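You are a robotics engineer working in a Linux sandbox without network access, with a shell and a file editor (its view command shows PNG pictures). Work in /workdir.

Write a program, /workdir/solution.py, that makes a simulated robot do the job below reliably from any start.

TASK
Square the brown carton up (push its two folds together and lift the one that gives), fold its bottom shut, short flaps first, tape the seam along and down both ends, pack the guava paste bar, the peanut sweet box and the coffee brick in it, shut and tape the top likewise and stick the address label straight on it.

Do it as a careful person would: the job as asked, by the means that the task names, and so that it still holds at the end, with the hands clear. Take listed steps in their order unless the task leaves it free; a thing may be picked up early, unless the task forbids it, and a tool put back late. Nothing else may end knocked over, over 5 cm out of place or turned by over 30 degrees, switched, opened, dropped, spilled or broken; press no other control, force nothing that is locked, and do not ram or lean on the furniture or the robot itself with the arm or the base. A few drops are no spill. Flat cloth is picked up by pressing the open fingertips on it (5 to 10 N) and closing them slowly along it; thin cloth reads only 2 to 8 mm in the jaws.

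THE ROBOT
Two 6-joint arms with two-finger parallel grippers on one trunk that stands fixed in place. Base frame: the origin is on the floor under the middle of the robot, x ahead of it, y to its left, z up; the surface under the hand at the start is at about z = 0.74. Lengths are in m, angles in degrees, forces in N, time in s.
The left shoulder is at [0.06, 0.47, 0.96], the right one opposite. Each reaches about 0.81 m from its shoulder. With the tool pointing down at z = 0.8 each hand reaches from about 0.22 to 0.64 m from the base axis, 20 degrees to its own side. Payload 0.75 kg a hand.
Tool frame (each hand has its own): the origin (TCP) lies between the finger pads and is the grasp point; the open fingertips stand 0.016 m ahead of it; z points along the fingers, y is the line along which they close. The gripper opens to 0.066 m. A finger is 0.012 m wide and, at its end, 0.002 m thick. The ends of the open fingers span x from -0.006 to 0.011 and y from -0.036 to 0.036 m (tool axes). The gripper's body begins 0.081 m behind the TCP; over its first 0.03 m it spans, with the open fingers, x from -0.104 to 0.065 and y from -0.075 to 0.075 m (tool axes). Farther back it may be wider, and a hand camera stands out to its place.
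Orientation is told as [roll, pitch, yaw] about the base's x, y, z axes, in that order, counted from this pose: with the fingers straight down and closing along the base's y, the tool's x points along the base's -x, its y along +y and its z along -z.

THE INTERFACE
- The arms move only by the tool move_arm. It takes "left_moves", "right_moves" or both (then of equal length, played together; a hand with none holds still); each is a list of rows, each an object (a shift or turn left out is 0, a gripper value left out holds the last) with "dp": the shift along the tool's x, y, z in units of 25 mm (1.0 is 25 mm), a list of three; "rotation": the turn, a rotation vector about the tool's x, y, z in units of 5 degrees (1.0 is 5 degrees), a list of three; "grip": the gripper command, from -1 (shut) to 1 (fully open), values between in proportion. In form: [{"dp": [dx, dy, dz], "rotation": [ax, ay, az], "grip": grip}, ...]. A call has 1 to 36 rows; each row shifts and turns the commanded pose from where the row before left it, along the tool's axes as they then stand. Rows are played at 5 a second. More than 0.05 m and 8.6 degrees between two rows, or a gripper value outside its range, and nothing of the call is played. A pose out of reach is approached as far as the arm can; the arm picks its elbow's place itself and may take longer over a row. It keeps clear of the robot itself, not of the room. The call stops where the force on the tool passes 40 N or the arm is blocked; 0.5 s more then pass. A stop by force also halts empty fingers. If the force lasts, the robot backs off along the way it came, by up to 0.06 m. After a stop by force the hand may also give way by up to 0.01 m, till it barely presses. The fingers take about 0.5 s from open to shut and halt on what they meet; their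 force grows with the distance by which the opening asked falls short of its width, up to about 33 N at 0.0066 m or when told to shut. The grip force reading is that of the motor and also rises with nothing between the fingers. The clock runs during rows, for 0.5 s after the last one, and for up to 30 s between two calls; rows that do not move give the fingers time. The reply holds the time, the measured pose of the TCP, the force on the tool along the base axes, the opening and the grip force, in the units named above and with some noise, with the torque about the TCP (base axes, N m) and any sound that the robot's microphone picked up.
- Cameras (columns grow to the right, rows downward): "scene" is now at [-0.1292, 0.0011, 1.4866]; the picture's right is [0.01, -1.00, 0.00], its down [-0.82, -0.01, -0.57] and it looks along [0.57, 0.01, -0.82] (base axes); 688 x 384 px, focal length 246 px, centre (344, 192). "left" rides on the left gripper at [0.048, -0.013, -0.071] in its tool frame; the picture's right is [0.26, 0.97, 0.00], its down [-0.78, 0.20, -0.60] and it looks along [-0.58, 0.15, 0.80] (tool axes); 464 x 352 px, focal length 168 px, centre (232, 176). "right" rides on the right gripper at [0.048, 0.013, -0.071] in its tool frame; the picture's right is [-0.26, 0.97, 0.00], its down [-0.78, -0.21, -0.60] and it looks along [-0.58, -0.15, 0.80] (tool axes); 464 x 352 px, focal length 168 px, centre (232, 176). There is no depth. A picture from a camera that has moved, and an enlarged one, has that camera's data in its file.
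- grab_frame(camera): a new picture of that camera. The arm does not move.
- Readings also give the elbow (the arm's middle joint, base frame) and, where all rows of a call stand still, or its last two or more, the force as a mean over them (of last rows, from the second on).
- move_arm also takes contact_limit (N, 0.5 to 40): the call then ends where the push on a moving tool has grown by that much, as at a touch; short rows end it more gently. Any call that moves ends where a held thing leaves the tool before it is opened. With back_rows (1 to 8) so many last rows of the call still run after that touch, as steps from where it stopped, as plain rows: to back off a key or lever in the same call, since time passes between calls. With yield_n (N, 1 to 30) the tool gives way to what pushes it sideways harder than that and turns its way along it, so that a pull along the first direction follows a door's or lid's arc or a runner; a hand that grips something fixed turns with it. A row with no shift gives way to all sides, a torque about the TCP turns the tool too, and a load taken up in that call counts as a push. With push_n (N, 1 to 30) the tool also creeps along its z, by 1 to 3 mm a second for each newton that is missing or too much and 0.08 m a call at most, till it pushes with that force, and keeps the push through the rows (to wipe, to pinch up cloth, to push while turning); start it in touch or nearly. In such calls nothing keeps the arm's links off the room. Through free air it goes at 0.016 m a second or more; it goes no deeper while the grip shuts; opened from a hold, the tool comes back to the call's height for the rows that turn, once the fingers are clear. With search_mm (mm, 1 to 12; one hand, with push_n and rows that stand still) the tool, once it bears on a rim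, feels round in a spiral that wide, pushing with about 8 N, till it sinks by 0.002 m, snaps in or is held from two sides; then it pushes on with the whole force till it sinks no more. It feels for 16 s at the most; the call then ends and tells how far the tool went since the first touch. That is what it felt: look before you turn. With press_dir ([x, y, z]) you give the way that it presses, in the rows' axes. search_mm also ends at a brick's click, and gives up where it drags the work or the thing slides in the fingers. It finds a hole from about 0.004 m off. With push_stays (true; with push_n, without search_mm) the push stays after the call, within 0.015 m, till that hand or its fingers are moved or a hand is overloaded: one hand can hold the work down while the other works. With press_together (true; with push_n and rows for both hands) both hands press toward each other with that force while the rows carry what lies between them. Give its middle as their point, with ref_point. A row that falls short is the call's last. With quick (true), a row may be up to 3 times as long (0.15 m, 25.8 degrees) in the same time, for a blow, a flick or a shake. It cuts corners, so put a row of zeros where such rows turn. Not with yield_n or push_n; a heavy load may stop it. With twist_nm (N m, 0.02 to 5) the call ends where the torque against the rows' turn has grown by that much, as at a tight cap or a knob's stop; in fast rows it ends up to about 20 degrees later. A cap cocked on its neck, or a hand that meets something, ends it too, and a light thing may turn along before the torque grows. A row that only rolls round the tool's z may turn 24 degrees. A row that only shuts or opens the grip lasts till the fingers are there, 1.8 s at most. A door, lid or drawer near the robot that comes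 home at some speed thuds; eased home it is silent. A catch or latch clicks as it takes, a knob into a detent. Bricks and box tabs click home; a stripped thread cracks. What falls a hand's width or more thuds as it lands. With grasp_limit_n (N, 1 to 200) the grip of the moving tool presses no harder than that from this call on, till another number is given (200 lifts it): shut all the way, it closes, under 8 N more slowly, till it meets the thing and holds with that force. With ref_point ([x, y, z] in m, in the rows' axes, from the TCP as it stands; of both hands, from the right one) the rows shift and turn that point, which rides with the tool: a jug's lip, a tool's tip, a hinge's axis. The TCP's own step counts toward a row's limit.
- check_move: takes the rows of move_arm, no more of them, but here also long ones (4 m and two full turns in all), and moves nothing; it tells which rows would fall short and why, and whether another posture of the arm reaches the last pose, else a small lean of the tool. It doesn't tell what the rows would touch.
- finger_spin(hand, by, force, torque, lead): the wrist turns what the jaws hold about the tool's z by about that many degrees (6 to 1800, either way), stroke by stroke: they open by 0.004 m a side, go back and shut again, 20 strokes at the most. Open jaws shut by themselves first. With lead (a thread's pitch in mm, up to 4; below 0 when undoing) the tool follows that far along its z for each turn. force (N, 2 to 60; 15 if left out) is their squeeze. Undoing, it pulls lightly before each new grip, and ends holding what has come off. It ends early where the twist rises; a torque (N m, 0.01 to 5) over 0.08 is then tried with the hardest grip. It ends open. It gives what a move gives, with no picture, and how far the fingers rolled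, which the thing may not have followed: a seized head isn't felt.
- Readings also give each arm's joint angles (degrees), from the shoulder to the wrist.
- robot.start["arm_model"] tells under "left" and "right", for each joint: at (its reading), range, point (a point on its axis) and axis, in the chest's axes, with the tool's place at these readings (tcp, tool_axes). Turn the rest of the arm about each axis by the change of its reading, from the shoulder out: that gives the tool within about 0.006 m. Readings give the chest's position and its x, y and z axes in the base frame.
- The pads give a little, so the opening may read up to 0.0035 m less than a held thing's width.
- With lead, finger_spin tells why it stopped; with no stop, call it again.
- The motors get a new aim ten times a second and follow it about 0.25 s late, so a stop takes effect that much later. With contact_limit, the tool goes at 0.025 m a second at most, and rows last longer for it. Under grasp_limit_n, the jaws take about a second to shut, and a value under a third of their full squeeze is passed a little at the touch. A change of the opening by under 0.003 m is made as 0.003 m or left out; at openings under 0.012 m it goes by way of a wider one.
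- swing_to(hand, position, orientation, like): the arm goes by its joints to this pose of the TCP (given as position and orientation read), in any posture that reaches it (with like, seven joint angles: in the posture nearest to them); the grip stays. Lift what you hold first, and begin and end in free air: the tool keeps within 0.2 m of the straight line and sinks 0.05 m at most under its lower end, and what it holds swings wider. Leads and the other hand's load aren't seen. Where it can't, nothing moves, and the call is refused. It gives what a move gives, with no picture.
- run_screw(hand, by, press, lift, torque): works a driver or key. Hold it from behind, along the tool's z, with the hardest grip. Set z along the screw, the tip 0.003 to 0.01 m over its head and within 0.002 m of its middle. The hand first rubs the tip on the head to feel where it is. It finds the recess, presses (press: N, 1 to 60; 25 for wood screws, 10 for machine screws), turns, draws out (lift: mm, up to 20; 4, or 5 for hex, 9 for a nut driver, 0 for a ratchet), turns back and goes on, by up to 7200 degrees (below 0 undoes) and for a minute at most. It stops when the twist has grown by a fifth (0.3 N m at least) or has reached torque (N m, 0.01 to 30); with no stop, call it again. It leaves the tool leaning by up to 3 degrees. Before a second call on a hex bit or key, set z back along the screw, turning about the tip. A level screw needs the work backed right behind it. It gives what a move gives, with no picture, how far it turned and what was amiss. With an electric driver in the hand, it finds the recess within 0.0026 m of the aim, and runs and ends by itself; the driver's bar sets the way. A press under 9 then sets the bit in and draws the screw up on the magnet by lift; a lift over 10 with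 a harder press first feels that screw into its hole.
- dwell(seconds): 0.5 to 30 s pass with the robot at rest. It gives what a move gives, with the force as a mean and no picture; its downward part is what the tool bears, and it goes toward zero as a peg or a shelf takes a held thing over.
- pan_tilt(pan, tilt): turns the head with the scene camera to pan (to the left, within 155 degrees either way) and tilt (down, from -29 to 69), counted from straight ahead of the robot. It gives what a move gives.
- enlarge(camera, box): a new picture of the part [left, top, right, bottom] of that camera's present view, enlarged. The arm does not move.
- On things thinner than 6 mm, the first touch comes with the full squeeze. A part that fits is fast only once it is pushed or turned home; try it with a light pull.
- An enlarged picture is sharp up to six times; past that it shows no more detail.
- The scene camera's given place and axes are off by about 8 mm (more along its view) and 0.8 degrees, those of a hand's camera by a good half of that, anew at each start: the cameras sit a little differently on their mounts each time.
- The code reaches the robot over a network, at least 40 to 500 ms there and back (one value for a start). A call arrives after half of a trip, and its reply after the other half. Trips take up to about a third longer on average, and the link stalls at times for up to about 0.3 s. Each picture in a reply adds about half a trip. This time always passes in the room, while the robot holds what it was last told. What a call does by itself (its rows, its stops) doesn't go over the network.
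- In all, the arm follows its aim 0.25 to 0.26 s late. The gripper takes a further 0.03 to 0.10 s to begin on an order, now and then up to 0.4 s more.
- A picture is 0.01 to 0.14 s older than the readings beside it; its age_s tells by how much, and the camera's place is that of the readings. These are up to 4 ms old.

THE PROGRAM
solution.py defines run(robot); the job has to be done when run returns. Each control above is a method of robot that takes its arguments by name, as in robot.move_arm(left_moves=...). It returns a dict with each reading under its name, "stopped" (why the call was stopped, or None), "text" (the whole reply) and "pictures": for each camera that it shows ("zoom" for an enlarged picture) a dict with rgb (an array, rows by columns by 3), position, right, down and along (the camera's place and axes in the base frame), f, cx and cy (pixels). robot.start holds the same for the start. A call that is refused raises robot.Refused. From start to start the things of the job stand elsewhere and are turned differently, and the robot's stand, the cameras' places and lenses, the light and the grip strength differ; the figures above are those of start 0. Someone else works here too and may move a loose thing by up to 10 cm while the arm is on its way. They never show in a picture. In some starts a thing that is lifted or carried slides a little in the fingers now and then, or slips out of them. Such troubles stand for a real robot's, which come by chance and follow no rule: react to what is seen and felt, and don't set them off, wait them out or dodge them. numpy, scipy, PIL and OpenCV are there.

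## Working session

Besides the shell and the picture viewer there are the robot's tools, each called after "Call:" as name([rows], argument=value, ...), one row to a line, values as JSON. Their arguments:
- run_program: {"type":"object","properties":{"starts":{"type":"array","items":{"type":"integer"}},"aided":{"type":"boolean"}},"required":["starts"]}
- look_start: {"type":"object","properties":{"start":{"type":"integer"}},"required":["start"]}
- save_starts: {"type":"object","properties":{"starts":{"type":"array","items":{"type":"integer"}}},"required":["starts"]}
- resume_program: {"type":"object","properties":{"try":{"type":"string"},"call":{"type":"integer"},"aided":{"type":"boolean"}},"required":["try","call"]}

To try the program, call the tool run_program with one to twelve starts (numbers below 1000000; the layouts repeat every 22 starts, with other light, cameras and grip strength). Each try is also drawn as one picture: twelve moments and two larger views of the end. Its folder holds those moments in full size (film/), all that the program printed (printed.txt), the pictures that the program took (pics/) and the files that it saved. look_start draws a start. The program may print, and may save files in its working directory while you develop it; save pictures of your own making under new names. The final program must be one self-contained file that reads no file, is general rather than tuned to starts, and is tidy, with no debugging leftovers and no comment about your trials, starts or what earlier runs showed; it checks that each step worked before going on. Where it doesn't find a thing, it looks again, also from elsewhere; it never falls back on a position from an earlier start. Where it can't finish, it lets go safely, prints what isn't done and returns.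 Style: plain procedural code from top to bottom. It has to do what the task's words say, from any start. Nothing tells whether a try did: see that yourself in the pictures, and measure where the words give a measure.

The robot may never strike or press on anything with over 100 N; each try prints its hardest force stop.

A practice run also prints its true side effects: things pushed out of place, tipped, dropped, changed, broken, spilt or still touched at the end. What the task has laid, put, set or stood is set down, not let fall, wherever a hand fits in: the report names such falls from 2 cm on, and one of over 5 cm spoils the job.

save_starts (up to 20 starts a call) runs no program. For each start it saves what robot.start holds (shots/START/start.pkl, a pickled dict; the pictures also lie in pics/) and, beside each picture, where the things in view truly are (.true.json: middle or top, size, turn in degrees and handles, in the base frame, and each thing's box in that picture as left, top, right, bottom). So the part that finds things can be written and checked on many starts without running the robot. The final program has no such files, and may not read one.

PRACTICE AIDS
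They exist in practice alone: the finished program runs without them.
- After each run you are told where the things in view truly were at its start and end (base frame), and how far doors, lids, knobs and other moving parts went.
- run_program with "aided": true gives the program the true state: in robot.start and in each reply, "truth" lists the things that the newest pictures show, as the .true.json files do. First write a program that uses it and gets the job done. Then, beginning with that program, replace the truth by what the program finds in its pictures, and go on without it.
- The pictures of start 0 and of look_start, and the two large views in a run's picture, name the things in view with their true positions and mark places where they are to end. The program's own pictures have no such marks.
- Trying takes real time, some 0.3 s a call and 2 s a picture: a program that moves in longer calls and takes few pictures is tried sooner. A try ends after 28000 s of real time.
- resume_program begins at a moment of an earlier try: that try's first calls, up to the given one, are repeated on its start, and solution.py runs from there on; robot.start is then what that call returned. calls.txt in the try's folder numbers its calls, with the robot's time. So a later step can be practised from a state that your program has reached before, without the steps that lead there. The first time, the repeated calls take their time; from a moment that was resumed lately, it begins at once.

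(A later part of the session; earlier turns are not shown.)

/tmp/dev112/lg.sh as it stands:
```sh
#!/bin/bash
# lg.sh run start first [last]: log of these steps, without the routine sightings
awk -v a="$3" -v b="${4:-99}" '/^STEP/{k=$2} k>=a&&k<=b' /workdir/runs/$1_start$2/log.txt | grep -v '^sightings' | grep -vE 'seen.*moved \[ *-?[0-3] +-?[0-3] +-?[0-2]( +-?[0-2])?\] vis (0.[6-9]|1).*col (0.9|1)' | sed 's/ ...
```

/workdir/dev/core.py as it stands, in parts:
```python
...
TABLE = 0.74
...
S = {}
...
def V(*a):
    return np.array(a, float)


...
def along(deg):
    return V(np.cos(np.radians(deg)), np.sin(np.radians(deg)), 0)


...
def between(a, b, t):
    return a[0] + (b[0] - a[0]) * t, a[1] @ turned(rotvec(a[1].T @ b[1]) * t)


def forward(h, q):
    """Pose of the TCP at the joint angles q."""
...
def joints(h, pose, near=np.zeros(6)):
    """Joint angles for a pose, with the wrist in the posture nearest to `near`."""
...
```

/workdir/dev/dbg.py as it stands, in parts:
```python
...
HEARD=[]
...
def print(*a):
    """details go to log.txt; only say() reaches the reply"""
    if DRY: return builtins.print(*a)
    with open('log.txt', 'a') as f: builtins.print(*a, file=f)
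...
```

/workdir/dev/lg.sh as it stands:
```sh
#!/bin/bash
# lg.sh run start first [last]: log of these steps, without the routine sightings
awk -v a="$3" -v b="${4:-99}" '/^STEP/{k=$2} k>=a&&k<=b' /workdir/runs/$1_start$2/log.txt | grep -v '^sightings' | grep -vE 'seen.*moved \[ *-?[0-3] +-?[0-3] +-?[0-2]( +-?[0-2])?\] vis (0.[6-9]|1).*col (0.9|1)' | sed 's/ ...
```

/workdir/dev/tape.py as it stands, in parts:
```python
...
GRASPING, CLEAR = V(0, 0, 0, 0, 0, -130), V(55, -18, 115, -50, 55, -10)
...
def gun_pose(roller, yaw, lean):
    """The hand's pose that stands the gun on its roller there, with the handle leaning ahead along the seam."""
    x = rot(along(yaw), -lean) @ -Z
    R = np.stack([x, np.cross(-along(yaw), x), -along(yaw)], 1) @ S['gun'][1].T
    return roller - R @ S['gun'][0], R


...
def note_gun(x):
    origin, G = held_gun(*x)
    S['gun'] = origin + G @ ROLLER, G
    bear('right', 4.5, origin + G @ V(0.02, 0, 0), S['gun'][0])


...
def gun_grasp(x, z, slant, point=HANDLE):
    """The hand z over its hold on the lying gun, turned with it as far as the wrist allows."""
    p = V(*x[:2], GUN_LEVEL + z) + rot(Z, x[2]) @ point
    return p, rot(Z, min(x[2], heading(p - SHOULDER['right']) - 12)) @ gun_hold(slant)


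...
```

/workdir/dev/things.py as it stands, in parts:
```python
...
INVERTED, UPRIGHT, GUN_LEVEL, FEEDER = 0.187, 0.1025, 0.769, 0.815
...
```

```bash
cd /workdir/dev; for s in 10 11 14; do echo "== $s"; W=150 ./lg.sh 116 $s 4 4 | grep -vE 'carried|seen' | head -48; done
```

```text
== 10
STEP 4 #163 281s taping the bottom [[0.4020646418779686, -0.034831837370202685, 62.05297780306262], 0.187, 80, 52, 52]
shut 291s |r 334 -292 764 lag -0,-1,-1 F0,0,3 w21.8 
held 312s |l 325 4 945 lag 0,0,0 F-0,0,20 w42.9 br[349, -103, 876] -29.0 
 seam [-0.001 -0.4 ] 0.4
 gun [ 0.623 0.216 0.832 0.111 13.976 0.524] [0.944 0.925 0.095]
 roll -180,-62,3 at -180,-234,-59 F 0,-0,-3 w21.8 
 roll -126,-53,3 at -126,5,-49 F -11,10,-3 w22.0 HEARD rip
 roll -126,-33,3 at -123,5,-29 F -7,2,-9 w22.1 HEARD rip
 roll -126,-12,3 at -120,7,-6 F -6,2,-10 w22.4 HEARD rip
 roll -100,16,0 at -105,3,17 F -8,11,-2 w21.8 
 roll -100,12,0 at -102,3,14 F -6,9,8 w21.8 HEARD rip
 roll -80,12,0 at -84,4,13 F -5,7,8 w21.8 HEARD rip
 roll -60,12,0 at -63,4,13 F -5,7,9 w21.8 HEARD rip
 roll -40,12,0 at -46,4,13 F -6,6,8 w21.8 HEARD rip
 roll -20,12,0 at -26,4,13 F -5,6,10 w21.8 HEARD rip
 roll 0,12,0 at -3,5,14 F -5,6,9 w21.8 HEARD rip
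 roll 20,12,0 at 19,6,14 F -4,6,9 w21.8 HEARD rip
 roll 40,12,0 at 38,6,14 F -3,5,10 w21.8 HEARD rip
 roll 60,12,0 at 59,7,14 F -3,7,10 w21.8 HEARD rip
 roll 80,12,0 at 78,7,14 F -3,7,10 w21.8 HEARD rip
 roll 100,12,0 at 99,7,14 F -2,6,9 w21.8 HEARD rip
 roll 104,36,0 at 108,3,33 F -0,-6,-9 w21.8 
 roll 148,-16,56 at 149,5,-27 F 1,1,-1 w21.8 
 roll 146,-28,56 at 141,6,-29 F 2,2,-2 w21.8 
 roll 130,-30,56 at 135,8,-26 F 14,9,-5 w22.1 HEARD snap, rip
 roll 130,-50,56 at 134,10,-39 F 7,-0,1 w22.2 HEARD rip
 roll 128,-50,46 at 121,10,-42 F 11,9,-4 w23.5 
 roll 128,-50,38 at 122,9,-42 F 12,10,-5 w23.4 HEARD snap
 roll 128,-50,32 at 122,10,-41 F 11,8,-3 w23.4 
 roll 130,35,55 at 121,5,35 F 3,5,-8 w23.7 
laid 401s |r 349 -290 763 lag -4,-2,15 F2,1,-1 w21.8 
 gun back [ 5.276 1.255 -1.238]
 tape [ 0.299 0.273 0.259 0.276 0.258 0.288 0.267 0.259 0.257 0.261 0.26 0.034 -0.003 0.303]
TROUBLE #236 414s the tape is not all along the seam and down both ends | tape:1274
at 414s |l 384 528 1097 lag 1,-1,1 F6,1,3 w46.0 |r 386 -528 1097 lag -0,1,1 F-5,1,-5 w52.8 
 tape [ 0.291 0.274 0.265 0.277 0.265 0.268 0.265 0.274 0.257 0.253 0.263 0.06 -0.027 0.29 ]
shut 427s |r 352 -289 764 lag -1,-1,-1 F0,1,7 w21.8 
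held 449s |l 325 4 945 lag 0,0,0 F0,1,22 w42.9 in[391, -26, 921] -29.0 
 seam [-0.003 -3.6 ] 0.007913437
 gun [-0.438 0.236 1.11 -0.002 18.539 0.45 ] [0.946 0.945 0.098]
 roll -180,-62,3 at -177,-247,-53 F 2,-1,-4 w21.8 
 roll -126,-53,3 at -126,3,-54 F -12,10,-5 w22.0 
 roll -126,-53,3 at -113,6,-52 F -11,7,-6 w22.7 
 roll -126,-33,3 at -112,6,-31 F -9,7,-7 w22.9 HEARD rip
 roll -126,-12,3 at -112,6,-11 F -6,3,-9 w22.9 HEARD rip
 roll -100,16,0 at -100,3,15 F -8,11,-0 w21.8 HEARD rip
 roll -100,12,0 at -98,3,14 F -5,9,8 w21.8 
 roll -100,12,0 at -98,3,14 F -5,8,9 w21.8 
== 11
STEP 4 #163 272s taping the bottom [[0.40530431375751563, -0.03534524171563209, 60.091993463923835], 0.187, 80, 52, 52]
shut 281s |r 384 -298 764 lag 0,0,-1 F-1,-1,5 w22.0 
held 302s |l 333 5 948 lag 0,0,0 F1,-2,22 w43.0 br[354, -109, 876] -32.0 
 seam [-0.002 -0. ] 0.39289227
 gun [ 5.978 0.07 2.633 -1.44 -1.85 -0.889] [0.905 0.87 0.096]
 roll -180,-62,3 at -179,-185,-74 F 1,-2,-2 w21.7 
 roll -126,-53,3 at -117,8,-49 F -10,12,-2 w22.5 HEARD rip
 roll -126,-33,3 at -112,8,-25 F 0,-11,-9 w23.0 HEARD rip
 roll -126,-12,3 at -110,10,-0 F 2,-14,-9 w23.0 HEARD rip
 roll -100,16,0 at -99,3,17 F -8,17,4 w21.7 
 roll -100,12,0 at -94,2,12 F -6,14,9 w21.7 HEARD rip
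 roll -80,12,0 at -76,2,12 F -6,10,9 w21.7 
 roll -80,12,0 at -77,3,12 F -6,11,10 w21.7 
 roll -80,12,0 at -77,4,11 F -6,10,12 w21.7 
 roll -60,12,0 at -57,4,11 F -5,10,11 w21.7 HEARD rip
 roll -40,12,0 at -37,4,11 F -6,9,11 w21.7 HEARD rip
 roll -20,12,0 at -17,4,11 F -4,10,11 w21.7 HEARD rip
 roll 0,12,0 at 5,5,11 F -2,4,7 w21.7 HEARD rip
 roll 20,12,0 at 25,6,11 F -3,7,10 w21.7 HEARD rip
 roll 40,12,0 at 46,5,11 F -3,9,11 w21.7 HEARD rip
 roll 60,12,0 at 67,5,10 F -3,7,9 w21.7 HEARD rip
 roll 80,12,0 at 86,4,10 F -1,9,11 w21.7 HEARD rip
 roll 100,12,0 at 105,5,10 F -1,8,12 w21.7 HEARD rip
 roll 104,36,0 at 112,2,19 F 0,-11,-11 w21.7 
 roll 148,-16,56 at 152,4,-23 F 6,6,-2 w21.7 
 roll 146,-28,56 at 144,5,-30 F 6,8,-2 w21.7 
 roll 130,-30,56 at 135,6,-32 F 15,12,-4 w22.2 HEARD snap, rip
 roll 130,-50,56 at 132,6,-50 F 5,-3,0 w22.7 HEARD rip
 roll 128,-50,46 at 126,7,-52 F 15,13,-4 w23.5 
 roll 128,-50,38 at 127,8,-50 F 16,12,-2 w23.5 HEARD snap
 roll 128,-50,32 at 129,9,-47 F 14,11,1 w23.5 
 roll 130,35,55 at 125,2,27 F 0,1,-9 w23.5 
laid 390s |r 384 -299 762 lag -6,1,13 F1,1,-0 w22.0 
 gun back [ 7.175 -1.708 -1.167]
 tape [0.34 0.313 0.321 0.32 0.32 0.338 0.33 0.321 0.319 0.328 0.328 0.343 0.001 0.289]
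TROUBLE #237 404s the tape is not all along the seam and down both ends | tape:1274
at 404s |l 385 528 1096 lag 1,-0,2 F5,1,2 w46.0 |r 386 -528 1097 lag -0,0,1 F-5,2,-5 w53.0 
 tape [ 0.333 0.321 0.314 0.324 0.328 0.334 0.324 0.321 0.321 0.327 0.321 0.345 -0.007 0.286]
shut 416s |r 390 -299 763 lag -2,0,-0 F0,-0,4 w22.0 
held 437s |l 333 5 947 lag 0,0,0 F-0,-2,22 w43.0 in[400, -35, 921] -32.0 
 seam [-0.007 2.8 ] 0.0037292195
 gun [ 4.42 0.533 1.348 -1.566 -1.637 -0.584] [0.878 0.886 0.096]
 roll -180,-62,3 at -180,-187,-72 F 1,-1,-3 w21.7 
 roll -126,-53,3 at -115,8,-49 F -11,11,-2 w22.5 HEARD rip
 roll -126,-33,3 at -112,10,-24 F 1,-12,-11 w23.0 HEARD rip
 roll -126,-12,3 at -109,10,-1 F 2,-12,-10 w23.0 HEARD rip
 roll -100,16,0 at -98,5,18 F -9,18,4 w21.7 
 roll -100,12,0 at -94,3,13 F -7,12,8 w22.0 HEARD rip
== 14
STEP 4 #155 243s taping the bottom [[0.40603555386200546, -0.042711998069531985, 60.42044035124295], 0.187, 80, 52, 52]
shut 250s |r 540 -284 764 lag -2,-2,-1 F-5,-3,3 w21.7 
held 270s |l 332 -7 944 lag 0,0,0 F-1,0,21 w42.9 br[358, -111, 876] -30.0 
 seam [-0.003 -0. ] 0.39200002
 gun [-1.489 -0.004 -1.606 -0.605 23.465 0.548] [0.898 0.879 0.124]
 roll -180,-62,3 at -179,-259,-45 F 1,0,-2 w21.7 
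 roll -126,-53,3 at -121,4,-55 F -11,9,-7 w22.0 
 roll -126,-53,3 at -114,6,-53 F -12,9,-6 w22.4 
 roll -126,-33,3 at -111,7,-32 F -8,7,-6 w22.4 HEARD rip
 roll -126,-12,3 at -111,7,-13 F -6,4,-10 w22.4 
 roll -126,-12,3 at -109,8,-11 F -8,4,-7 w22.4 HEARD rip
 roll -100,16,0 at -99,2,13 F -6,11,-2 w21.7 HEARD rip
 roll -100,12,0 at -100,4,13 F -5,5,8 w21.7 
 roll -100,12,0 at -100,4,12 F -6,5,9 w21.7 
 roll -100,12,0 at -101,5,12 F -5,5,10 w21.7 
 roll -80,12,0 at -85,3,12 F -5,6,9 w21.7 HEARD rip
 roll -60,12,0 at -66,3,12 F -4,5,7 w21.7 HEARD rip
 roll -40,12,0 at -46,4,12 F -4,5,10 w21.7 HEARD rip
 roll -20,12,0 at -24,5,12 F -4,4,9 w21.7 HEARD rip
 roll 0,12,0 at -3,6,12 F -5,5,8 w21.7 HEARD rip
 roll 20,12,0 at 18,6,12 F -4,4,10 w21.7 HEARD rip
 roll 40,12,0 at 38,6,11 F -4,5,9 w21.7 HEARD rip
 roll 60,12,0 at 59,5,12 F -3,5,10 w21.7 HEARD rip
 roll 80,12,0 at 76,6,12 F -3,6,11 w21.7 HEARD rip
 roll 100,12,0 at 96,6,12 F 0,3,8 w21.7 HEARD rip
 roll 104,36,0 at 106,1,23 F 0,-2,-9 w21.7 
 roll 148,-16,56 at 144,5,-10 F 2,-0,4 w21.7 HEARD rip
 roll 146,-28,56 at 144,8,-11 F 3,0,5 w21.7 
 roll 130,-30,56 at 144,8,-12 F 15,5,0 w21.7 
 roll 130,-30,56 at 121,9,-10 F 11,6,-1 w21.7 
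 roll 130,-50,56 at 122,12,-14 F 10,2,7 w21.7 
 roll 130,-50,56 at 123,12,-14 F 9,-4,7 w21.7 
 roll 128,-50,46 at 122,13,-11 F 14,3,6 w21.7 
 roll 128,-50,38 at 123,16,-9 F 12,2,8 w21.7 
 roll 128,-50,32 at 123,17,-7 F 12,3,11 w21.7 
 roll 130,35,55 at 119,3,28 F 2,2,-9 w21.7 
laid 356s |r 544 -286 762 lag -3,-1,15 F-5,-2,6 w21.7 HEARD snap
 gun back [ 4.347 -3.079 0.015]
 tape [0.372 0.329 0.329 0.337 0.333 0.344 0.347 0.336 0.333 0.341 0.339 0.35 0.383 0.005]
TROUBLE #232 368s the tape is not all along the seam and down both ends | tape:1274
at 368s |l 384 528 1096 lag 1,-0,2 F5,1,3 w46.0 |r 386 -528 1096 lag 0,0,2 F6,-0,2 w52.8 
 tape [ 0.365 0.329 0.331 0.333 0.332 0.341 0.341 0.328 0.339 0.342 0.334 0.356 0.393 -0. ]
shut 401s |r 545 -287 764 lag -2,0,-1 F-4,-2,3 w22.0 
held 421s |l 345 -14 944 lag 0,0,0 F0,-1,21 w42.9 lbf=95 rbf=95 in[416, -40, 921] -28.0 
 seam [-0.005 0.4 ] 0.0026566314
 gun [ 0.311 -0.035 -1.754 -0.173 12.752 1.015] [0.915 0.901 0.091]
 roll -180,-62,3 at -179,-233,-62 F 1,-0,-3 w21.7 
 roll -126,-53,3 at -122,5,-48 F -7,4,-7 w22.0 HEARD rip
```

```bash
cd /workdir/runs; for d in 112_* 113_* 116_*; do [ -f $d/log.txt ] || continue; python3 - $d <<'P'
import sys,re
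L=open(sys.argv[1]+'/log.txt').read().split('\n')
out=None;step=None
for l in L:
    if l.startswith('STEP'): step=l.split()[1]
    if l.strip().startswith('gun [') : g=[float(x) for x in re.findall(r'-?\d+\.?\d*',l)[:6]]; out=['%s st%s g%.0f,%.0f,%.0f'%(sys.argv[1].replace('start',''),step,g[0],g[2],g[4])]; on=False
    m=re.match(r'\s*roll (\S+) at (\S+) F (\S+) w\S+ ?(HEARD .*)?',l)
    if m and out:
        if m[1].startswith('100,12'): on=True; out=out[:1]
        if on and not m[1].startswith(('130,35','128,-50,32','146')):
            a=m[2].split(','); out.append('%s,%s%s'%(a[0],a[2],''.join(w.strip()[0].upper() for w in (m[4] or '')[6:].split(',') if w)))
    if l.strip().startswith('tape [') and out:
        v=[float(x) for x in re.findall(r'-?\d+\.\d*',l)]; print(' '.join(out),''.join('#' if x>0.1 else '.' for x in v)); out=None
P
done
```

```text
112_0 st4 g8,3,-1 108,12R 113,26 152,-28 135,-24R 134,-39R 127,-42S 127,-46 ##############
112_0 st11 g7,1,-1 104,12R 112,26 151,-29 131,-24R 129,-38R 124,-41 125,-41S ##############
112_1 st4 g4,4,-3 106,9R 113,19 155,-30 126,-26R 125,-44R 123,-49S 124,-49 ##############
112_1 st11 g6,2,-1 100,13R 111,27 148,-26 121,-20R 120,-37RSR 118,-41S 118,-41 ##############
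112_2 st4 g6,2,-2 103,14R 109,24R 151,-26 128,-22R 128,-40R 126,-45S 127,-45 ##############
112_2 st11 g7,0,-1 103,13R 112,27 152,-27 130,-21R 127,-39R 122,-41SR 122,-41S ##############
112_4 st4 g5,-1,-1 99,14R 107,24 146,-25R 125,-24R 123,-41 122,-40 119,-42S 119,-38 ##############
112_4 st11 g2,-0,-2 97,15R 107,26 148,-24 128,-24SR 128,-42SR 125,-43S 126,-44 ###########..#
112_4 st11 g6,-2,0 96,14R 105,26 145,-28R 123,-24R 122,-40SR 119,-43RS 119,-38 ##############
113_7 st4 g5,5,-4 102,17R 112,30 153,-7RR 144,-33R 139,-51 137,-51 134,-52 136,-48S ##############
113_7 st11 g6,2,-3 100,13R 111,26 149,-29R 136,-27R 136,-41R 126,-45SR 127,-45S ##############
113_9 st4 g5,0,-1 103,15R 110,25 150,-24 127,-22R 127,-40 126,-40 121,-40 122,-42S ##############
113_9 st11 g4,1,-1 103,15R 112,28 152,-25 134,-24R 128,-42RSR 123,-44 124,-44S ##############
116_10 st4 g1,1,14 99,14R 108,33 149,-27 135,-26SR 134,-39R 121,-42 122,-42S ###########..#
116_10 st4 g-0,1,19 100,15R 110,31R 150,-22 137,-24R 136,-38R 127,-40 125,-40S ##############
116_11 st4 g6,3,-2 105,10R 112,19 152,-23 135,-32SR 132,-50R 126,-52 127,-50S ############.#
116_11 st4 g4,1,-2 108,10R 114,22 151,-28 137,-27R 133,-45R 127,-46 129,-46S ##############
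116_11 st11 g6,2,-1 100,10R 109,21R 152,-29 133,-25R 131,-42R 121,-42SRSRSR 123,-42S ##############
116_13 st4 g8,2,-1 106,9R 113,19 151,-35 133,-26R 131,-41R 123,-39 124,-40S ##############
116_14 st4 g-1,-2,23 96,12R 106,23 144,-10R 144,-12 121,-10 122,-14 123,-14 122,-11 123,-9 #############.
116_14 st4 g0,-2,13 97,12R 106,27 145,-27R 139,-25R 138,-41R 122,-46S 122,-44 ##############
116_15 st4 g8,2,-1 104,12R 110,18 149,-23 129,-32R 127,-48 126,-46 121,-47 123,-44 ##############
116_16 st4 g5,1,-2 103,13R 112,23R 149,-26 140,-26R 138,-41R 129,-47 130,-46S ##############
116_17 st4 g7,2,-0 111,11R 116,19 157,-28 133,-30R 132,-44R 127,-44 125,-45S ##############
116_17 st11 g7,-2,1 103,14R 113,23 150,-28 133,-24R 131,-40R 125,-41SR 125,-41S ##############
116_6 st4 g7,-1,0 105,13R 112,23 152,-26R 138,-25R 138,-38R 126,-42 127,-43S ##############
116_6 st11 g6,0,-1 101,15R 111,28 152,-25 138,-27SR 138,-42R 125,-45SR 127,-45S ###########..#
116_6 st11 g5,1,-1 99,13R 110,24 150,-26R 137,-26R 137,-40R 125,-43SR 126,-44S ##############
```

```bash
cd /workdir/dev; W=190 ./lg.sh 116 10 10 11 | tail -48; ls ../runs/116_start10/ | grep png | tail -8
```

```text
 seen brown5 scene [400 -37 63] moved [-2 1 0] vis 0.59 col 0.98 spilt 0.01
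 seam [-0.001 -0. ] 0.4
 gun [ 1.985 -0.099 0.66 0.013 9.772 0.487] [0.945 0.91 0.089]
 roll -180,23,3 at -181,-221,18 F 0,-0,-2 w21.8 
 roll -126,-53,3 at -123,5,-63 F -12,9,-7 w22.4 HEARD rip
 roll -126,-33,3 at -120,7,-42 F -7,2,-11 w22.5 HEARD rip, snap, rip
 roll -126,-12,3 at -120,8,-20 F -7,2,-10 w22.5 HEARD rip
 roll -100,16,0 at -119,4,10 F -8,8,-2 w22.0 HEARD rip, rip
 roll -100,12,0 at -127,-6,-5 F -5,1,-1 w22.1 HEARD rip
laid 935s |r 344 -293 762 lag -0,0,15 F-6,-2,15 w21.8 HEARD snap
TROUBLE #541 939s the roller is not on the carton | tape:1268 run_tape:1226 roll_on:1209
at 939s |l 327 -11 860 lag -1,4,0 F-1,1,24 w42.9 |r 346 -294 907 lag -2,1,15 F0,0,-5 w52.8 
shut 960s |r 348 -293 763 lag -1,-0,0 F-0,-2,2 w21.8 
held 981s |l 326 -7 861 lag 0,0,0 F-1,6,22 w43.0 in[396, -35, 748] -26.0 
 seen brown5 scene [401 -38 63] moved [0 2 0] vis 0.58 col 0.98 spilt 0.01
 seam [-0. -0.8] 0.3606501
 gun [-0.767 -0.226 0.333 0.704 23.556 0.661] [0.944 0.938 0.106]
 roll -180,23,3 at -183,-265,36 F 2,-1,-3 w21.8 
 roll -126,-53,3 at -126,6,-53 F -11,9,-8 w22.1 HEARD rip
 roll -126,-33,3 at -124,7,-32 F -8,1,-10 w22.4 HEARD snap, rip
 roll -126,-12,3 at -123,8,-12 F -7,3,-10 w22.4 HEARD rip
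 roll -100,16,0 at -98,6,14 F -4,6,-5 w21.8 
 roll -100,12,0 at -100,8,13 F -4,2,10 w21.8 HEARD rip
 roll -80,12,0 at -82,7,13 F -5,5,7 w21.8 HEARD rip
 roll -60,12,0 at -62,8,13 F -6,6,8 w21.8 HEARD rip
 roll -40,12,0 at -42,9,13 F -5,4,8 w21.8 HEARD rip
 roll -20,12,0 at -20,10,13 F -5,5,8 w21.8 HEARD rip
 roll 0,12,0 at 4,11,14 F -4,6,8 w21.8 HEARD rip
 roll 20,12,0 at 25,12,14 F -4,6,8 w21.8 HEARD rip
 roll 40,12,0 at 45,12,14 F -2,6,8 w21.8 HEARD rip
 roll 60,12,0 at 67,12,14 F -3,4,8 w21.8 HEARD rip
 roll 80,12,0 at 86,12,14 F -3,5,7 w21.8 HEARD rip
 roll 100,12,0 at 105,12,14 F -3,5,7 w21.8 HEARD rip
 roll 104,36,0 at 116,3,15 F -1,3,-6 w21.8 
 roll 148,-16,56 at 149,6,-23 F 1,1,-1 w21.8 
 roll 146,-28,56 at 141,6,-24 F 1,-0,-0 w21.8 
 roll 130,-30,56 at 137,8,-23 F 11,6,-8 w21.8 HEARD rip
 roll 130,-50,56 at 135,9,-39 F 7,-4,2 w22.1 HEARD rip
 roll 128,-50,46 at 127,12,-39 F 11,8,-8 w23.0 
 roll 128,-50,38 at 124,11,-41 F 10,9,-7 w23.1 HEARD snap, rip, snap
 roll 128,-50,32 at 123,12,-43 F 10,8,-6 w23.4 
 roll 130,35,55 at 124,5,35 F 5,7,-9 w23.7 
[('right hand out of reach, approached as far as the arm can', 'row 22 (row 22: joint 6 at its end (1 is at the shoulder); short by 0.011 m and 1.0 degrees)')]
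 stop: right hand out of reach, approached as far as the arm can
TROUBLE #601 1055s a move was cut short (right hand out of reach, approached as far as the arm can) | tape:1271 lay_gun:1152
at 1055s |l 452 13 861 lag -1,1,-0 F-0,-0,21 w46.0 |r 339 -191 1098 lag 0,0,0 F3,7,-2 w22.6 
 stop: swing refused it found no way there; nothing moved [ 66. -14. 116. 122. -56. -176.] [-10. -15. 100. 0. 80. 0.]
ABORT step 11 Trouble('the right arm finds no way') withdraw:322 park:305 swing:294 swing:291
s19_poor_green1.png
s20_inside.png
s21_fit.png
s22_fit.png
s23_trouble.png
s24_fit.png
s25_fit.png
s26_trouble.png
```

```bash
cd /workdir/dev; cat off.py dry.py | head -130
```

```text
# offline helpers
import json,glob,sys,time,pickle,os
for f in ('core','cam','see','cal','things'): exec(open(f'/workdir/dev/{f}.py').read())
np.set_printoptions(precision=2,suppress=True,linewidth=200)
def reset(): S.update(offset={h: np.zeros(6) for h in HANDS}, mount={c: np.zeros(6) for c in HANDS + ('scene',)})
reset()
def load(f):
    f=f.rsplit('.',1)[0] if f.endswith(('.png','.json')) else f
    J=json.load(open(f+'.json')); J['rgb']=cv2.imread(f+'.png')[...,::-1].copy(); S['r']=J['r']
    if 'eye' in J: P={**J,**{k:np.array(J[k]) for k in ('eye','C','middle')}}
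    else:
        cam='scene' if J['position'][2]>1.45 else min(HANDS,key=lambda h:np.linalg.norm(told(h)[0]-J['position']))
        P={**view(J,cam),'cam':cam,'truth':J['truth'],'extra':J['extra']}
    P['file']=f; return P
def show(ims,cols=3,out='/tmp/m.png'):
    ims=[np.dstack([i]*3) if i.ndim==2 else i for i in ims]; H=max(i.shape[0] for i in ims); W=max(i.shape[1] for i in ims)
    M=np.zeros((H*((len(ims)+cols-1)//cols),W*cols,3),np.uint8)
    for k,i in enumerate(ims): M[k//cols*H:k//cols*H+i.shape[0],k%cols*W:k%cols*W+i.shape[1]]=i
    cv2.imwrite(out,M[...,::-1])
def overlay(P,parts):
    im=P['rgb'].copy()
    for m in paint(P,parts).values(): cv2.drawContours(im,cv2.findContours(m,cv2.RETR_LIST,cv2.CHAIN_APPROX_NONE)[0],-1,(0,255,0),1)
    return im
# python3 dry.py [first last] [starts...] : dry-run ../solution.py on saved layouts: reach margins and clearances
import sys,pickle,collections,glob,json,traceback
exec(open('/workdir/solution.py').read()); exec(open('lay.py').read())
DRY=True
FINGER=lambda w:[V(x*(0.006+0.23*d),s*(w/2+k*(0.002+0.45*d)),TIP-d) for d in (0,0.015,0.03,0.05,0.07) for x in (-1,1) for s in (-1,1) for k in (0,1)]
BODY=[V(x,y,z) for x in (-0.02,0.02) for y in np.linspace(-0.075,0.075,5) for z in (-0.081,-0.111)]+[V(x,y,z) for x in (-0.11,-0.085,-0.06,0.035,0.065) for y in (-0.022,0.022) for z in (-0.081,-0.13)]+[V(0.03*np.cos(a),0.03*np.sin(a),z) for a in np.arange(6)*1.047 for z in (-0.15,-0.2)]
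def boxd(pts,c,R,size):
    d=np.abs((pts-c)@R)-size/2; return (np.linalg.norm(np.maximum(d,0),axis=1)+np.minimum(d.max(1),0)).min()
def obstacles():
    O={}
    for n in GOODS:
        if n in W: O[n[:6]]=(V(*W[n][:2],TABLE+GOODS[n][1][2]/2),rot(Z,W[n][2]),GOODS[n][1])
    if 'gun' in W and not W.get('holding gun'):
        G=rot(Z,W['gun'][2]); c=V(*W['gun'][:2],0.769)
        O['roll']=(c+G@V(0.0355,0.011,0),G,V(0.104,0.058)); O['handle']=(c+G@V(-0.089,-0.017,0),G,V(0.128,0.02,0.03)); O['nose']=(c+G@V(0.11,-0.035,0),G,V(0.09,0.05,0.055))
    O['feeder']=(V(*W['label'][:2],0.777)+0.026*along(W['label'][2]),rot(Z,W['label'][2]),V(0.118,0.12,0.075))
    if 'leaflet' in W: O['leaflet']=(W['leaflet'],rot(Y,32),V(0.01,0.44,0.31))
    if 'carton' in S and S.get('step',0) in (6,7,8) and any(f.name in('pick','draw_near') for f in traceback.extract_stack()): O['carton']=(V(*S['carton'][:2],TABLE+0.094),rot(Z,S['carton'][2]),V(0.177,0.247,0.188))
    if W.get('swinging'):
        if S.get('step',0)>1 or W.get('stood'): H=S['rim']+(0.085 if min(S['near'],S['far'])<50 else 0.055 if S['near']<60 else 0); O['BOX']=(V(*S['carton'][:2],TABLE+H/2),rot(Z,S['carton'][2]),V(0.177,0.247,H))
        elif len(W['tube'])==4: O['BOX']=(V(*W['tube'][:2],TABLE+0.088),rot(Z,W['tube'][2]),V(0.272,0.247,0.177))
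    return O
def check_reach(h,pose,q):
    Q[h].append([margin(h,pose,q),*q]); pts=pose[0]+np.array(FINGER(WID[h])+BODY)@pose[1].T
    for n,(c,R,size) in obstacles().items():
        if len(size)==2:
            d=np.stack([np.linalg.norm((pts-c)[:,:2],axis=1)-size[0]/2,np.abs((pts-c)[:,2])-size[1]/2],1); d=(np.linalg.norm(np.maximum(d,0),axis=1)+np.minimum(d.max(1),0)).min()
        else: d=boxd(pts,c,R,size)
        C[h,n]=min(C.get((h,n),1),d)
    C[h,'table']=min(C.get((h,'table'),1),pts[len(pts)-len(BODY):,2].min()-TABLE)
def caller():
    f=[f for f in traceback.extract_stack() if f.name not in ('withdraw','play','move','go','shift','move_arm','grip','swing','swing_to','glide','press','roll','clamped','carried','caller','park','report')][-1]; return f
def report(kind=''):
    f=caller(); out=[]
    for h,L in Q.items():
        L=np.array(L); i=L[:,0].argmin(); j=np.abs(np.diff(L[:,4])).max() if len(L)>1 else 0
        if L[i,0]<LIM or j>25: out.append('%s m=%.0f q=%s dq4=%.0f'%(h[0],L[i,0],L[i,1:].round().astype(int),j))
    for (h,n),d in C.items():
        if d<(0.035 if n=='BOX' else 0.015 if kind else GAP) and not (f.name in('pick','draw_near','place') and n==W.get('item','')[:6]) and not (f.name in ('take_gun','lay_gun') and n=='handle'): out.append('%s-%s %.0f'%(h[0],n,1000*d))
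    if out: OUT.append('%s:%d%s %s'%(f.name,f.lineno,kind,' | '.join(out)))
    Q.clear(); C.clear()
class Fake:
    start=pickle.load(open('/workdir/shots/5/start.pkl','rb'))
    class Refused(Exception): pass
    def reply(s):
        r=dict(S['r']); r['stopped']=None; r.pop('truth',None)
        for h in HANDS:
            p,R=S['goal'][h]; r[h+'_position']=list(p); r[h+'_orientation']=list(Rot.from_matrix(R@DOWN).as_euler('xyz',degrees=True)); r[h+'_joint angles']=list(np.insert(S['q'][h]*SENSE[h],2,0)); r[h+'_gripper_width']=WID[h]; r[h+'_grip_force']=20*(WID[h] in (0.055,0.02))
        return r
    def move_arm(s,**k):
        f=caller()
        for h in HANDS:
            g=k.get(h+'_moves',[{}])[-1].get('grip')
            if g is not None:
                WID[h]=0.033*(g+1)
                if g==-1: WID[h]={'pick':0.055,'take_gun':0.02,'start_long':0.003}.get(f.name,0)
                if f.name=='take_gun' and g==-1: W['holding gun']=1
                if f.name=='pick' and g==-1: W.pop(W['item'])
        report()
        if f.name=='lay_gun' and WID['right']>0.04: W['holding gun']=0
        return s.reply()
    def swing_to(s,hand,position,orientation,like):
        q=np.delete(like,2)*SENSE[hand]; q0=S['q'][hand].copy(); W['swinging']=1
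        for t in np.linspace(0,1,15): qq=q0+(q-q0)*t; check_reach(hand,forward(hand,qq),qq)
        W['swinging']=0; Q[hand]=Q[hand][-1:]; S['q'][hand]=q; S['goal'][hand]=forward(hand,q); report('(swing)'); return s.reply()
    def __getattr__(s,n): return lambda **k: s.reply()
Q=collections.defaultdict(list); C={}; LIM=3; GAP=0.004
for n in ('sh','snap','arrive','picture','learn','tell','see_gun','require','close_up','print','say'): globals()[n]=lambda *a,**k:None
def find(what,*a):
    if what in GOODS: W['item']=what
    return W[{'tape gun':'gun','carton':'tube'}.get(what,what)].copy()
def stays(shape,x,*a): return x
def confirm(shape,x,*a): return None if caller().name=='confirm' and traceback.extract_stack()[-2].name=='peel_label' else x
def find_carton(*a): return V(*S['carton'][:2],TABLE),S['carton'][2]
def taped(*a): return S.get('tp',0)
def gun_is_back(): return 1
def slid(n): return 0
def failed(step,t): raise RuntimeError(str(t))
def search(*a): return [V(0.42,0,0)]
def keep(*a): pass
def find_seam(): return find_carton()
def rolled(*a): pass
def wrapped(name,after):
    old=globals()[name]
    def new(*a): r=old(*a); after(*a); return r
    globals()[name]=new
wrapped('slide_flat',lambda a,b:(OUT.append('slide %s -> %s'%(a.round(3),b.round(3))),W.update(tube=b)))
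wrapped('run_tape',lambda:S.update(tp=1)); wrapped('flip',lambda:S.update(tp=0))
wrapped('overbend',lambda:W.update(tube=V(0.42,0,0,90)))
wrapped('stand',lambda x:W.update(stood=1))
wrapped('draw_near',lambda n,x:(W.update({n:V(*(SHOULDER['left'][:2]+0.52*unit(x[:2]-SHOULDER['left'][:2])),x[2])}),OUT.append('drawn %s spare %.0f'%(n[:6],grasp_for(W[n])[0]))))
src=open('sq.py').read(); exec(src[src.index('def open_up'):src.index('def overbend')].replace('angle == 36 and','False and'))
STEPS=[(w,globals()[f.__name__],*a) for w,f,*a in STEPS]
args=list(map(int,sys.argv[1:])); first,last=args[:2] or (1,99); common=collections.Counter(); ALL={}
for s in args[2:] or range(22):
    T0=layout(s); OUT=[]; WID={h:0.066 for h in HANDS}
    W={n:V(*T0[n]['centre'][:2],T0[n]['yaw']) for n in GOODS}; g=T0.get('red tape gun',{'centre':(0.45,-0.33),'yaw':0}); W['gun']=V(*g['centre'][:2],g['yaw']); l=T0['address label']; W['label']=V(*l['centre'][:2],wrap(l['yaw']+90,180)); W['tube']=V(*T0['c'][0][:2],T0['c'][1])
    if abs(T0['leaflet']['centre'][1])<0.2: W['leaflet']=V(*T0['leaflet']['centre'])
    S.clear(); begin(Fake()); park(*HANDS); S.update(carton=SQUARE_ON if first<11 else TAPING,rim=INVERTED if first<6 else UPRIGHT,short=84,near=0,far=0)
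    try: do_steps(first,last)
    except Exception as e: OUT.append('ERR %r %s'%(e,where(e)))
    ALL[s]=OUT; common.update(set(OUT))
print=builtins.print
print('COMMON',*[o for o,n in common.items() if n>len(ALL)/2],sep='\n  ')
for s,OUT in ALL.items(): print(s,' ;; '.join(dict.fromkeys(o for o in OUT if common[o]<=len(ALL)/2)))
```

```bash
cd /workdir/dev; cat > k60.py <<'P'
exec(open('off.py').read()); exec(open('tape.py').read())
S.update(load={},point={})
for rim in (UPRIGHT,INVERTED):
  for pitch in (-3,10,17,24):
    note_gun(V(0,0,0,0,pitch,0)); m,yaw=V(0.40,-0.037,TABLE),63
    def at(e,z,lean,n=0.003): return gun_pose(m + e * along(yaw + 90) + n * along(yaw) + (rim + 0.002 + z) * Z, yaw, lean)
    way=[gun_grasp(V(0.40,-0.30,0),0.17,20),at(-0.18, 0.19 - rim, 10, -0.19), at(-0.18, 0.125 - rim, 3, -0.19),at(-0.17,-0.04,3),at(-0.126,-0.053,3),at(-0.1,0.012,0),at(0,0.012,0),at(0.1,0.012,0),at(0.135,0.034,40),at(0.148,0.022,56),at(0.13,-0.05,56),at(0.128,-0.05,32),at(0.13,0.035,55),forward('right',CLEAR)]
    q=joints('right',way[0],GRASPING); out=[]
    for a,b in zip(way,way[1:]):
        lo=99
        for t in np.linspace(0,1,20): q=joints('right',between(a,b,t),q); lo=min(lo,abs(q[4]))
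        out.append('%d/%d/%d%s'%(q[3],q[4],q[5],'(%d)'%lo if lo<15 else ''))
    print(rim,pitch,*out)
P
python3 k60.py
```

```text
0.1025 -3 27/60/-59 35/58/-66 25/51/-46 24/44/-44 22/54/-37 16/46/-25 5/42/-7 -54/64/29 -67/75/33 -70/69/44 -54/49/40 -66/73/32 -50/54/-9
0.1025 10 46/53/-76 55/52/-85 48/37/-67 51/31/-70 41/38/-55 34/28/-43 12/21/-15 -68/49/43 -79/62/45 -86/59/58 -76/37/61 -78/60/44 -50/54/-9
0.1025 17 58/51/-87 66/52/-96 65/34/-84 72/28/-91 57/33/-70 55/21/-63 28/10/-31(10) -79/43/53(9) -88/56/53 -97/55/67 -94/34/78 -88/54/52 -50/55/-9
0.1025 24 70/51/-98 78/54/-106 83/34/-102 94/30/-112 77/31/-90 87/19/-95 109/6/-111(6) 265/38/-292(2) 260/52/-296 250/53/-282 245/34/-263 260/49/-297 310/54/-370
0.187 -3 27/60/-59 35/58/-66 21/66/-38 20/58/-36 19/72/-29 13/62/-20 4/58/-6 -49/74/16 -64/81/19 -67/74/32 -46/59/26 -63/79/18 -50/54/-9
0.187 10 46/53/-76 55/52/-85 37/48/-53 37/41/-53 32/51/-41 23/42/-30 7/36/-9 -58/56/26 -72/65/30 -79/60/44 -60/42/40 -71/63/29 -50/54/-9
0.187 17 58/51/-87 66/52/-96 50/42/-65 52/35/-67 42/43/-51 34/32/-40 12/25/-14 -65/47/34 -79/58/37 -88/55/52 -73/35/52 -78/55/35 -50/55/-9
0.187 24 70/51/-98 78/54/-106 65/38/-80 71/32/-85 57/36/-65 51/24/-57 23/14/-24(14) -75/40/43(13) -88/51/45 -99/50/62 -91/30/69 -87/48/44 -50/54/-9
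```

```bash
cd /workdir/runs; grep -h "swing refused" 11[0-6]_*/log.txt | cut -c1-170; echo; cd ../dev; for s in 6 16; do echo "== $s"; W=200 ./lg.sh 116 $s 1 1 | grep -v seen | head -40; done
```

```text
  stop: swing refused it found no way there; nothing moved [ 10. -15. 100.   0.  80.   0.] [ -70.   17.   93. -131.  -42.  109.]
  stop: swing refused it found no way there; nothing moved [  66.  -14.  116.  122.  -56. -176.] [-10. -15. 100.   0.  80.   0.]
  stop: swing refused it found no way there; nothing moved [-28. -11. 141.  98. -36.  89.] [ 10. -15. 100.   0.  80.   0.]
  stop: swing refused it found no way there; nothing moved [ -9.  13. 114. -49.  57. 110.] [ -6.  10. 123.  83. -83.  -1.]
  stop: swing refused it found no way there; nothing moved [-10. -15. 100.   0.  80.   0.] [-38.  24. 141. -75. -69. 113.]

== 6
STEP 1 #38 58s squaring the carton up []
 room [0.471 0.104 8.461] [0.033 0.001] [ 0.465 0.114 10. ] [0.044 0.012]
onflat 68s |l 457 189 771 lag -1,-1,-7 F-8,7,21 |r 502 -127 772 lag -0,-0,-8 F-8,-6,20 in[420, 102, 828] -82.0 
slid 70s |l 448 192 773 lag -1,5,-8 F6,-6,2 |r 511 -121 772 lag -9,5,-8 F-7,-10,12 in[417, 102, 829] -79.0 
 room [ 0.473 0.11 10.243] [0.038 0.006] [ 0.473 0.11 10.243] [0.038 0.006]
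table 82s |l 447 245 763 lag 1,3,-2 F7,-5,-0 |r 547 -180 768 lag 5,-0,3 F-7,-2,7 
squeezed 85s |l 445 239 763 lag 4,-0,-3 F-2,15,1 |r 549 -169 769 lag 1,-2,2 F-4,-22,8 in[413, 104, 829] -79.0 
 7 420 0 5.6
 stop: row 2 (right hand): the arm was blocked (hand on something outside)
TROUBLE #77 88s a move was cut short (stopped in row 2 (right hand): the arm was blocked (hand on something outside)) | erect:1480 square:850 open_up:819
at 88s |l 445 239 764 lag 0,0,0 F-1,-0,1 |r 548 -169 799 lag 0,0,0 F-7,-5,0 
 room [ 0.466 0.11 11.606] [0.048 0.022] [ 0.466 0.11 11.606] [0.048 0.022]
table 107s |l 440 247 763 lag -2,0,-2 F4,-3,3 |r 550 -177 768 lag 2,-1,3 F7,4,5 
squeezed 111s |l 441 245 763 lag -1,-7,-3 F2,15,2 |r 551 -161 769 lag -1,-7,2 F-7,-23,9 in[410, 110, 829] -78.0 
 7 419 1 5.0
 14 419 2 12.3
 24 419 8 21.4
 36 419 24 35.4
 stop: row 5 (right hand): passed its limit at 40 N 
TROUBLE #113 117s a move was cut short (stopped in row 5 (right hand): the force on the tool passed its limit at 40 N (the readings are from after the stop)) | erect:1480 square:850 open_up:819
at 117s |l 442 225 771 lag 0,0,0 F1,1,-0 |r 512 -125 875 lag 0,0,0 F-6,-5,1 
 room [0.464 0.129 5.476] [0.041 0.04 ] [0.464 0.129 5.476] [0.041 0.04 ]
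table 137s |l 451 268 763 lag -1,1,-2 F5,-3,3 |r 516 -166 768 lag 2,0,3 F5,5,4 
squeezed 140s |l 451 264 763 lag 0,-4,-4 F-0,18,4 |r 518 -152 768 lag -1,-4,3 F-3,-20,13 lw=5 in[405, 132, 829] -85.0 
 7 420 1 8.7
 14 420 5 16.6
 24 420 13 25.5
 36 420 32 38.5
 50 420 79 63.0
 62 420 90 68.9
 72 420 98 72.9
upright5 152s |l 415 142 786 lag 5,-3,-1 F0,5,-1 |r 429 -100 925 lag -13,-0,-10 F-0,-7,11 lw=96 in[361, -2, 843] -89.0 
upright7 153s |l 415 140 787 lag 5,-1,-2 F-0,3,-2 |r 426 -95 926 lag -10,-5,-10 F-1,-6,9 lw=99 in[359, -4, 844] -89.0 
press 155s |l 411 136 787 lag 9,3,-2 F0,3,-3 |r 422 -86 923 lag -6,-14,-8 F4,0,14 lw=104 in[355, -9, 844] -89.0 
over 168s |r 419 26 882 lag -1,3,4 F-7,-12,3 lw=135 in[357, 13, 828] -89.0 
square 174s lw=92 in[349, 9, 828] -92.0 
clamp 190s |l 418 151 867 lag -8,-3,1 F-2,14,5 w58.4 |r 408 -130 867 lag -9,1,1 F2,-12,2 w58.4 br[403, 12, 742] -92.0 
clamp 191s |l 413 150 890 lag -2,-1,3 F4,12,-8 w59.2 |r 403 -131 889 lag -4,1,4 F6,-12,-8 w59.2 br[398, 12, 764] -92.0 
clamp 197s |l 461 144 899 lag -1,-2,2 F-5,12,4 w59.2 |r 458 -137 898 lag 2,1,3 F-8,-12,3 w59.2 lw=93 in[417, 2, 944] -91.0 
clamp 199s |l 464 143 877 lag -4,-1,-3 F-7,13,7 w58.8 |r 462 -138 874 lag -2,1,0 F-4,-12,4 w59.2 lw=91 in[421, 3, 921] -91.0 
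== 16
STEP 1 #38 61s squaring the carton up []
 room [ 0.438 0.131 14.648] [0.033 0.019] [ 0.435 0.131 10. ] [0.04 0.013]
onflat 74s |l 412 212 766 lag 2,0,-2 F-3,1,13 |r 493 -95 771 lag -1,-0,-6 F-8,-6,14 in[396, 125, 828] -75.0 
slid 77s |l 423 215 767 lag -5,-2,-2 F-4,2,7 |r 475 -100 771 lag -3,-0,-6 F9,7,1 in[400, 130, 828] -80.0 
 room [0.443 0.131 9.789] [0.041 0.011] [0.443 0.131 9.789] [0.041 0.011]
table 90s |l 419 267 757 lag 0,3,4 F4,-3,5 |r 518 -160 766 lag 1,0,5 F0,-0,7 
squeezed 93s |l 419 263 759 lag 2,-3,1 F-1,18,4 |r 521 -144 768 lag -3,-5,4 F2,-20,7 in[398, 131, 830] -79.0 
 7 419 0 6.2
 stop: row 2 (right hand): the arm was blocked (hand on something outside)
TROUBLE #77 96s a move was cut short (stopped in row 2 (right hand): the arm was blocked (hand on something outside)) | erect:1480 square:850 open_up:819
at 96s |l 418 263 759 lag 0,0,0 F2,0,-1 |r 522 -145 792 lag 0,0,0 F-3,-4,2 
 room [ 0.438 0.134 11.581] [0.036 0.013] [ 0.438 0.134 11.581] [0.036 0.013]
table 119s |l 411 271 757 lag -1,-0,4 F2,-3,3 |r 522 -155 766 lag 2,0,5 F2,2,8 
squeezed 122s |l 410 264 758 lag 1,-2,2 F-1,18,8 |r 526 -140 767 lag -4,-5,4 F-2,-21,8 in[394, 132, 829] -77.0 
 7 418 0 5.3
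 14 418 2 12.4
 24 418 8 22.3
 36 418 23 35.2
 50 418 77 62.5
 62 418 88 68.4
 72 418 94 71.4
upright5 134s |l 415 140 780 lag 5,-1,5 F2,2,-1 |r 428 -93 923 lag -12,-7,-8 F-1,-4,10 lw=99 in[375, -4, 843] -87.0 
press 137s |l 414 140 780 lag 6,-1,5 F2,1,-2 |r 431 -91 921 lag -15,-10,-6 F2,-3,14 lw=100 in[376, -5, 843] -86.0 
over 150s |r 425 24 880 lag 1,3,6 F-3,-5,5 lw=135 in[379, 7, 829] -86.0 
square 156s lw=92 in[375, 0, 828] -86.0 
 stop: swing refused it found no way there; nothing moved [ -9. 13. 114. -49. 57. 110.] [ -6. 10. 123. 83. -83. -1.]
clamp 174s |l 418 140 866 lag -10,-1,3 F1,14,4 w59.5 |r 438 -140 870 lag -10,2,-1 F-1,-14,5 w59.2 br[429, 4, 742] -85.0 
clamp 176s |l 412 140 887 lag -4,0,6 F4,13,-9 w60.0 |r 434 -140 892 lag -6,2,1 F8,-12,-7 w59.7 br[423, 4, 764] -85.0 
clamp 181s |l 458 141 897 lag 2,1,4 F-6,11,4 w59.8 |r 461 -139 902 lag -1,3,-1 F-6,-13,3 w59.7 in[423, 4, 947] -89.0 
clamp 183s |l 461 141 875 lag -1,1,-1 F-7,12,7 w60.4 |r 462 -139 876 lag -2,3,-2 F-6,-14,4 w59.7 in[425, 5, 923] -89.0 
```

```bash
cd /workdir/dev; grep -n "for angle, f, t" -A5 old/r113/sq.py | cut -c1-220; sed -n '76,79p;111,115p' ../runs/116_start6/calls.txt | cut -c1-420; ls ../runs/116_start6/*trouble.png; grep -l "limit at 40" ../runs/1[01]*/log.txt; grep -h -B3 "limit at 40 N $" ../runs/1[01]*/log.txt | cut -c1-150 | head -50
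```

```text
101:    for angle, f, t in ((7, 18, 0), (14, 18, 0), (24, 14, 0), (36, 11, 0.1), (50, 10, 0.3), (62, 9, 0.7), (72, 8, 1)):
102-        c, yaw = start[0] + t * (MIDDLE - start[0]), start[1] * (1 - t)
103-        up = np.interp(angle, (36, 62), (0, 0.03))
104-        move(stop_pose(c, yaw, 27 + 25 * t, 0.002 * t - up / np.tan(np.radians(angle)), 0.004 + up), hook_pose(c, yaw, angle, 0, 0.004),
105-             speed=0.07, push=squeeze(f, 2 - 2 * t, 0)); tell(angle, round(1000*flat), round(1000*(flat-span())), T.get('left wall',{}).get('now'))
106-        if angle == 36 and not 0.008 < flat - span() < 0.04:
76 86.2 s move_arm
77 87.5 s move_arm
78 87.6 s enlarge
79 88.7 s move_arm
111 114.3 s move_arm
112 115.9 s move_arm
113 117.3 s move_arm
114 117.4 s enlarge
115 118.4 s move_arm
../runs/116_start6/s02_trouble.png
../runs/116_start6/s04_trouble.png
../runs/116_start6/s19_trouble.png
../runs/116_start6/s23_trouble.png
../runs/101_start8/log.txt
../runs/110_start8/log.txt
../runs/113_start12/log.txt
../runs/116_start6/log.txt
   62 420 89 65.2
   72 420 98 70.8
press 88s |l 422 151 759 lag -2,-12,7 F0,9,-2 |r 442 -111 917 lag -26,10,-2 F2,-11,14 ftf=4 lw=81 in[374, 13, 838] -89.0 
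  stop: row 3 (left hand): passed its limit at 40 N 
--
   14 420 1 11.3
   24 420 8 21.2
   36 420 32 37.7
  stop: row 4 (right hand): passed its limit at 40 N 
--
   14 420 2 11.3
   24 420 8 21.1
   36 420 25 35.8
  stop: row 3 (right hand): passed its limit at 40 N 
--
   14 419 2 12.3
   24 419 8 21.4
   36 419 24 35.4
  stop: row 5 (right hand): passed its limit at 40 N 
```

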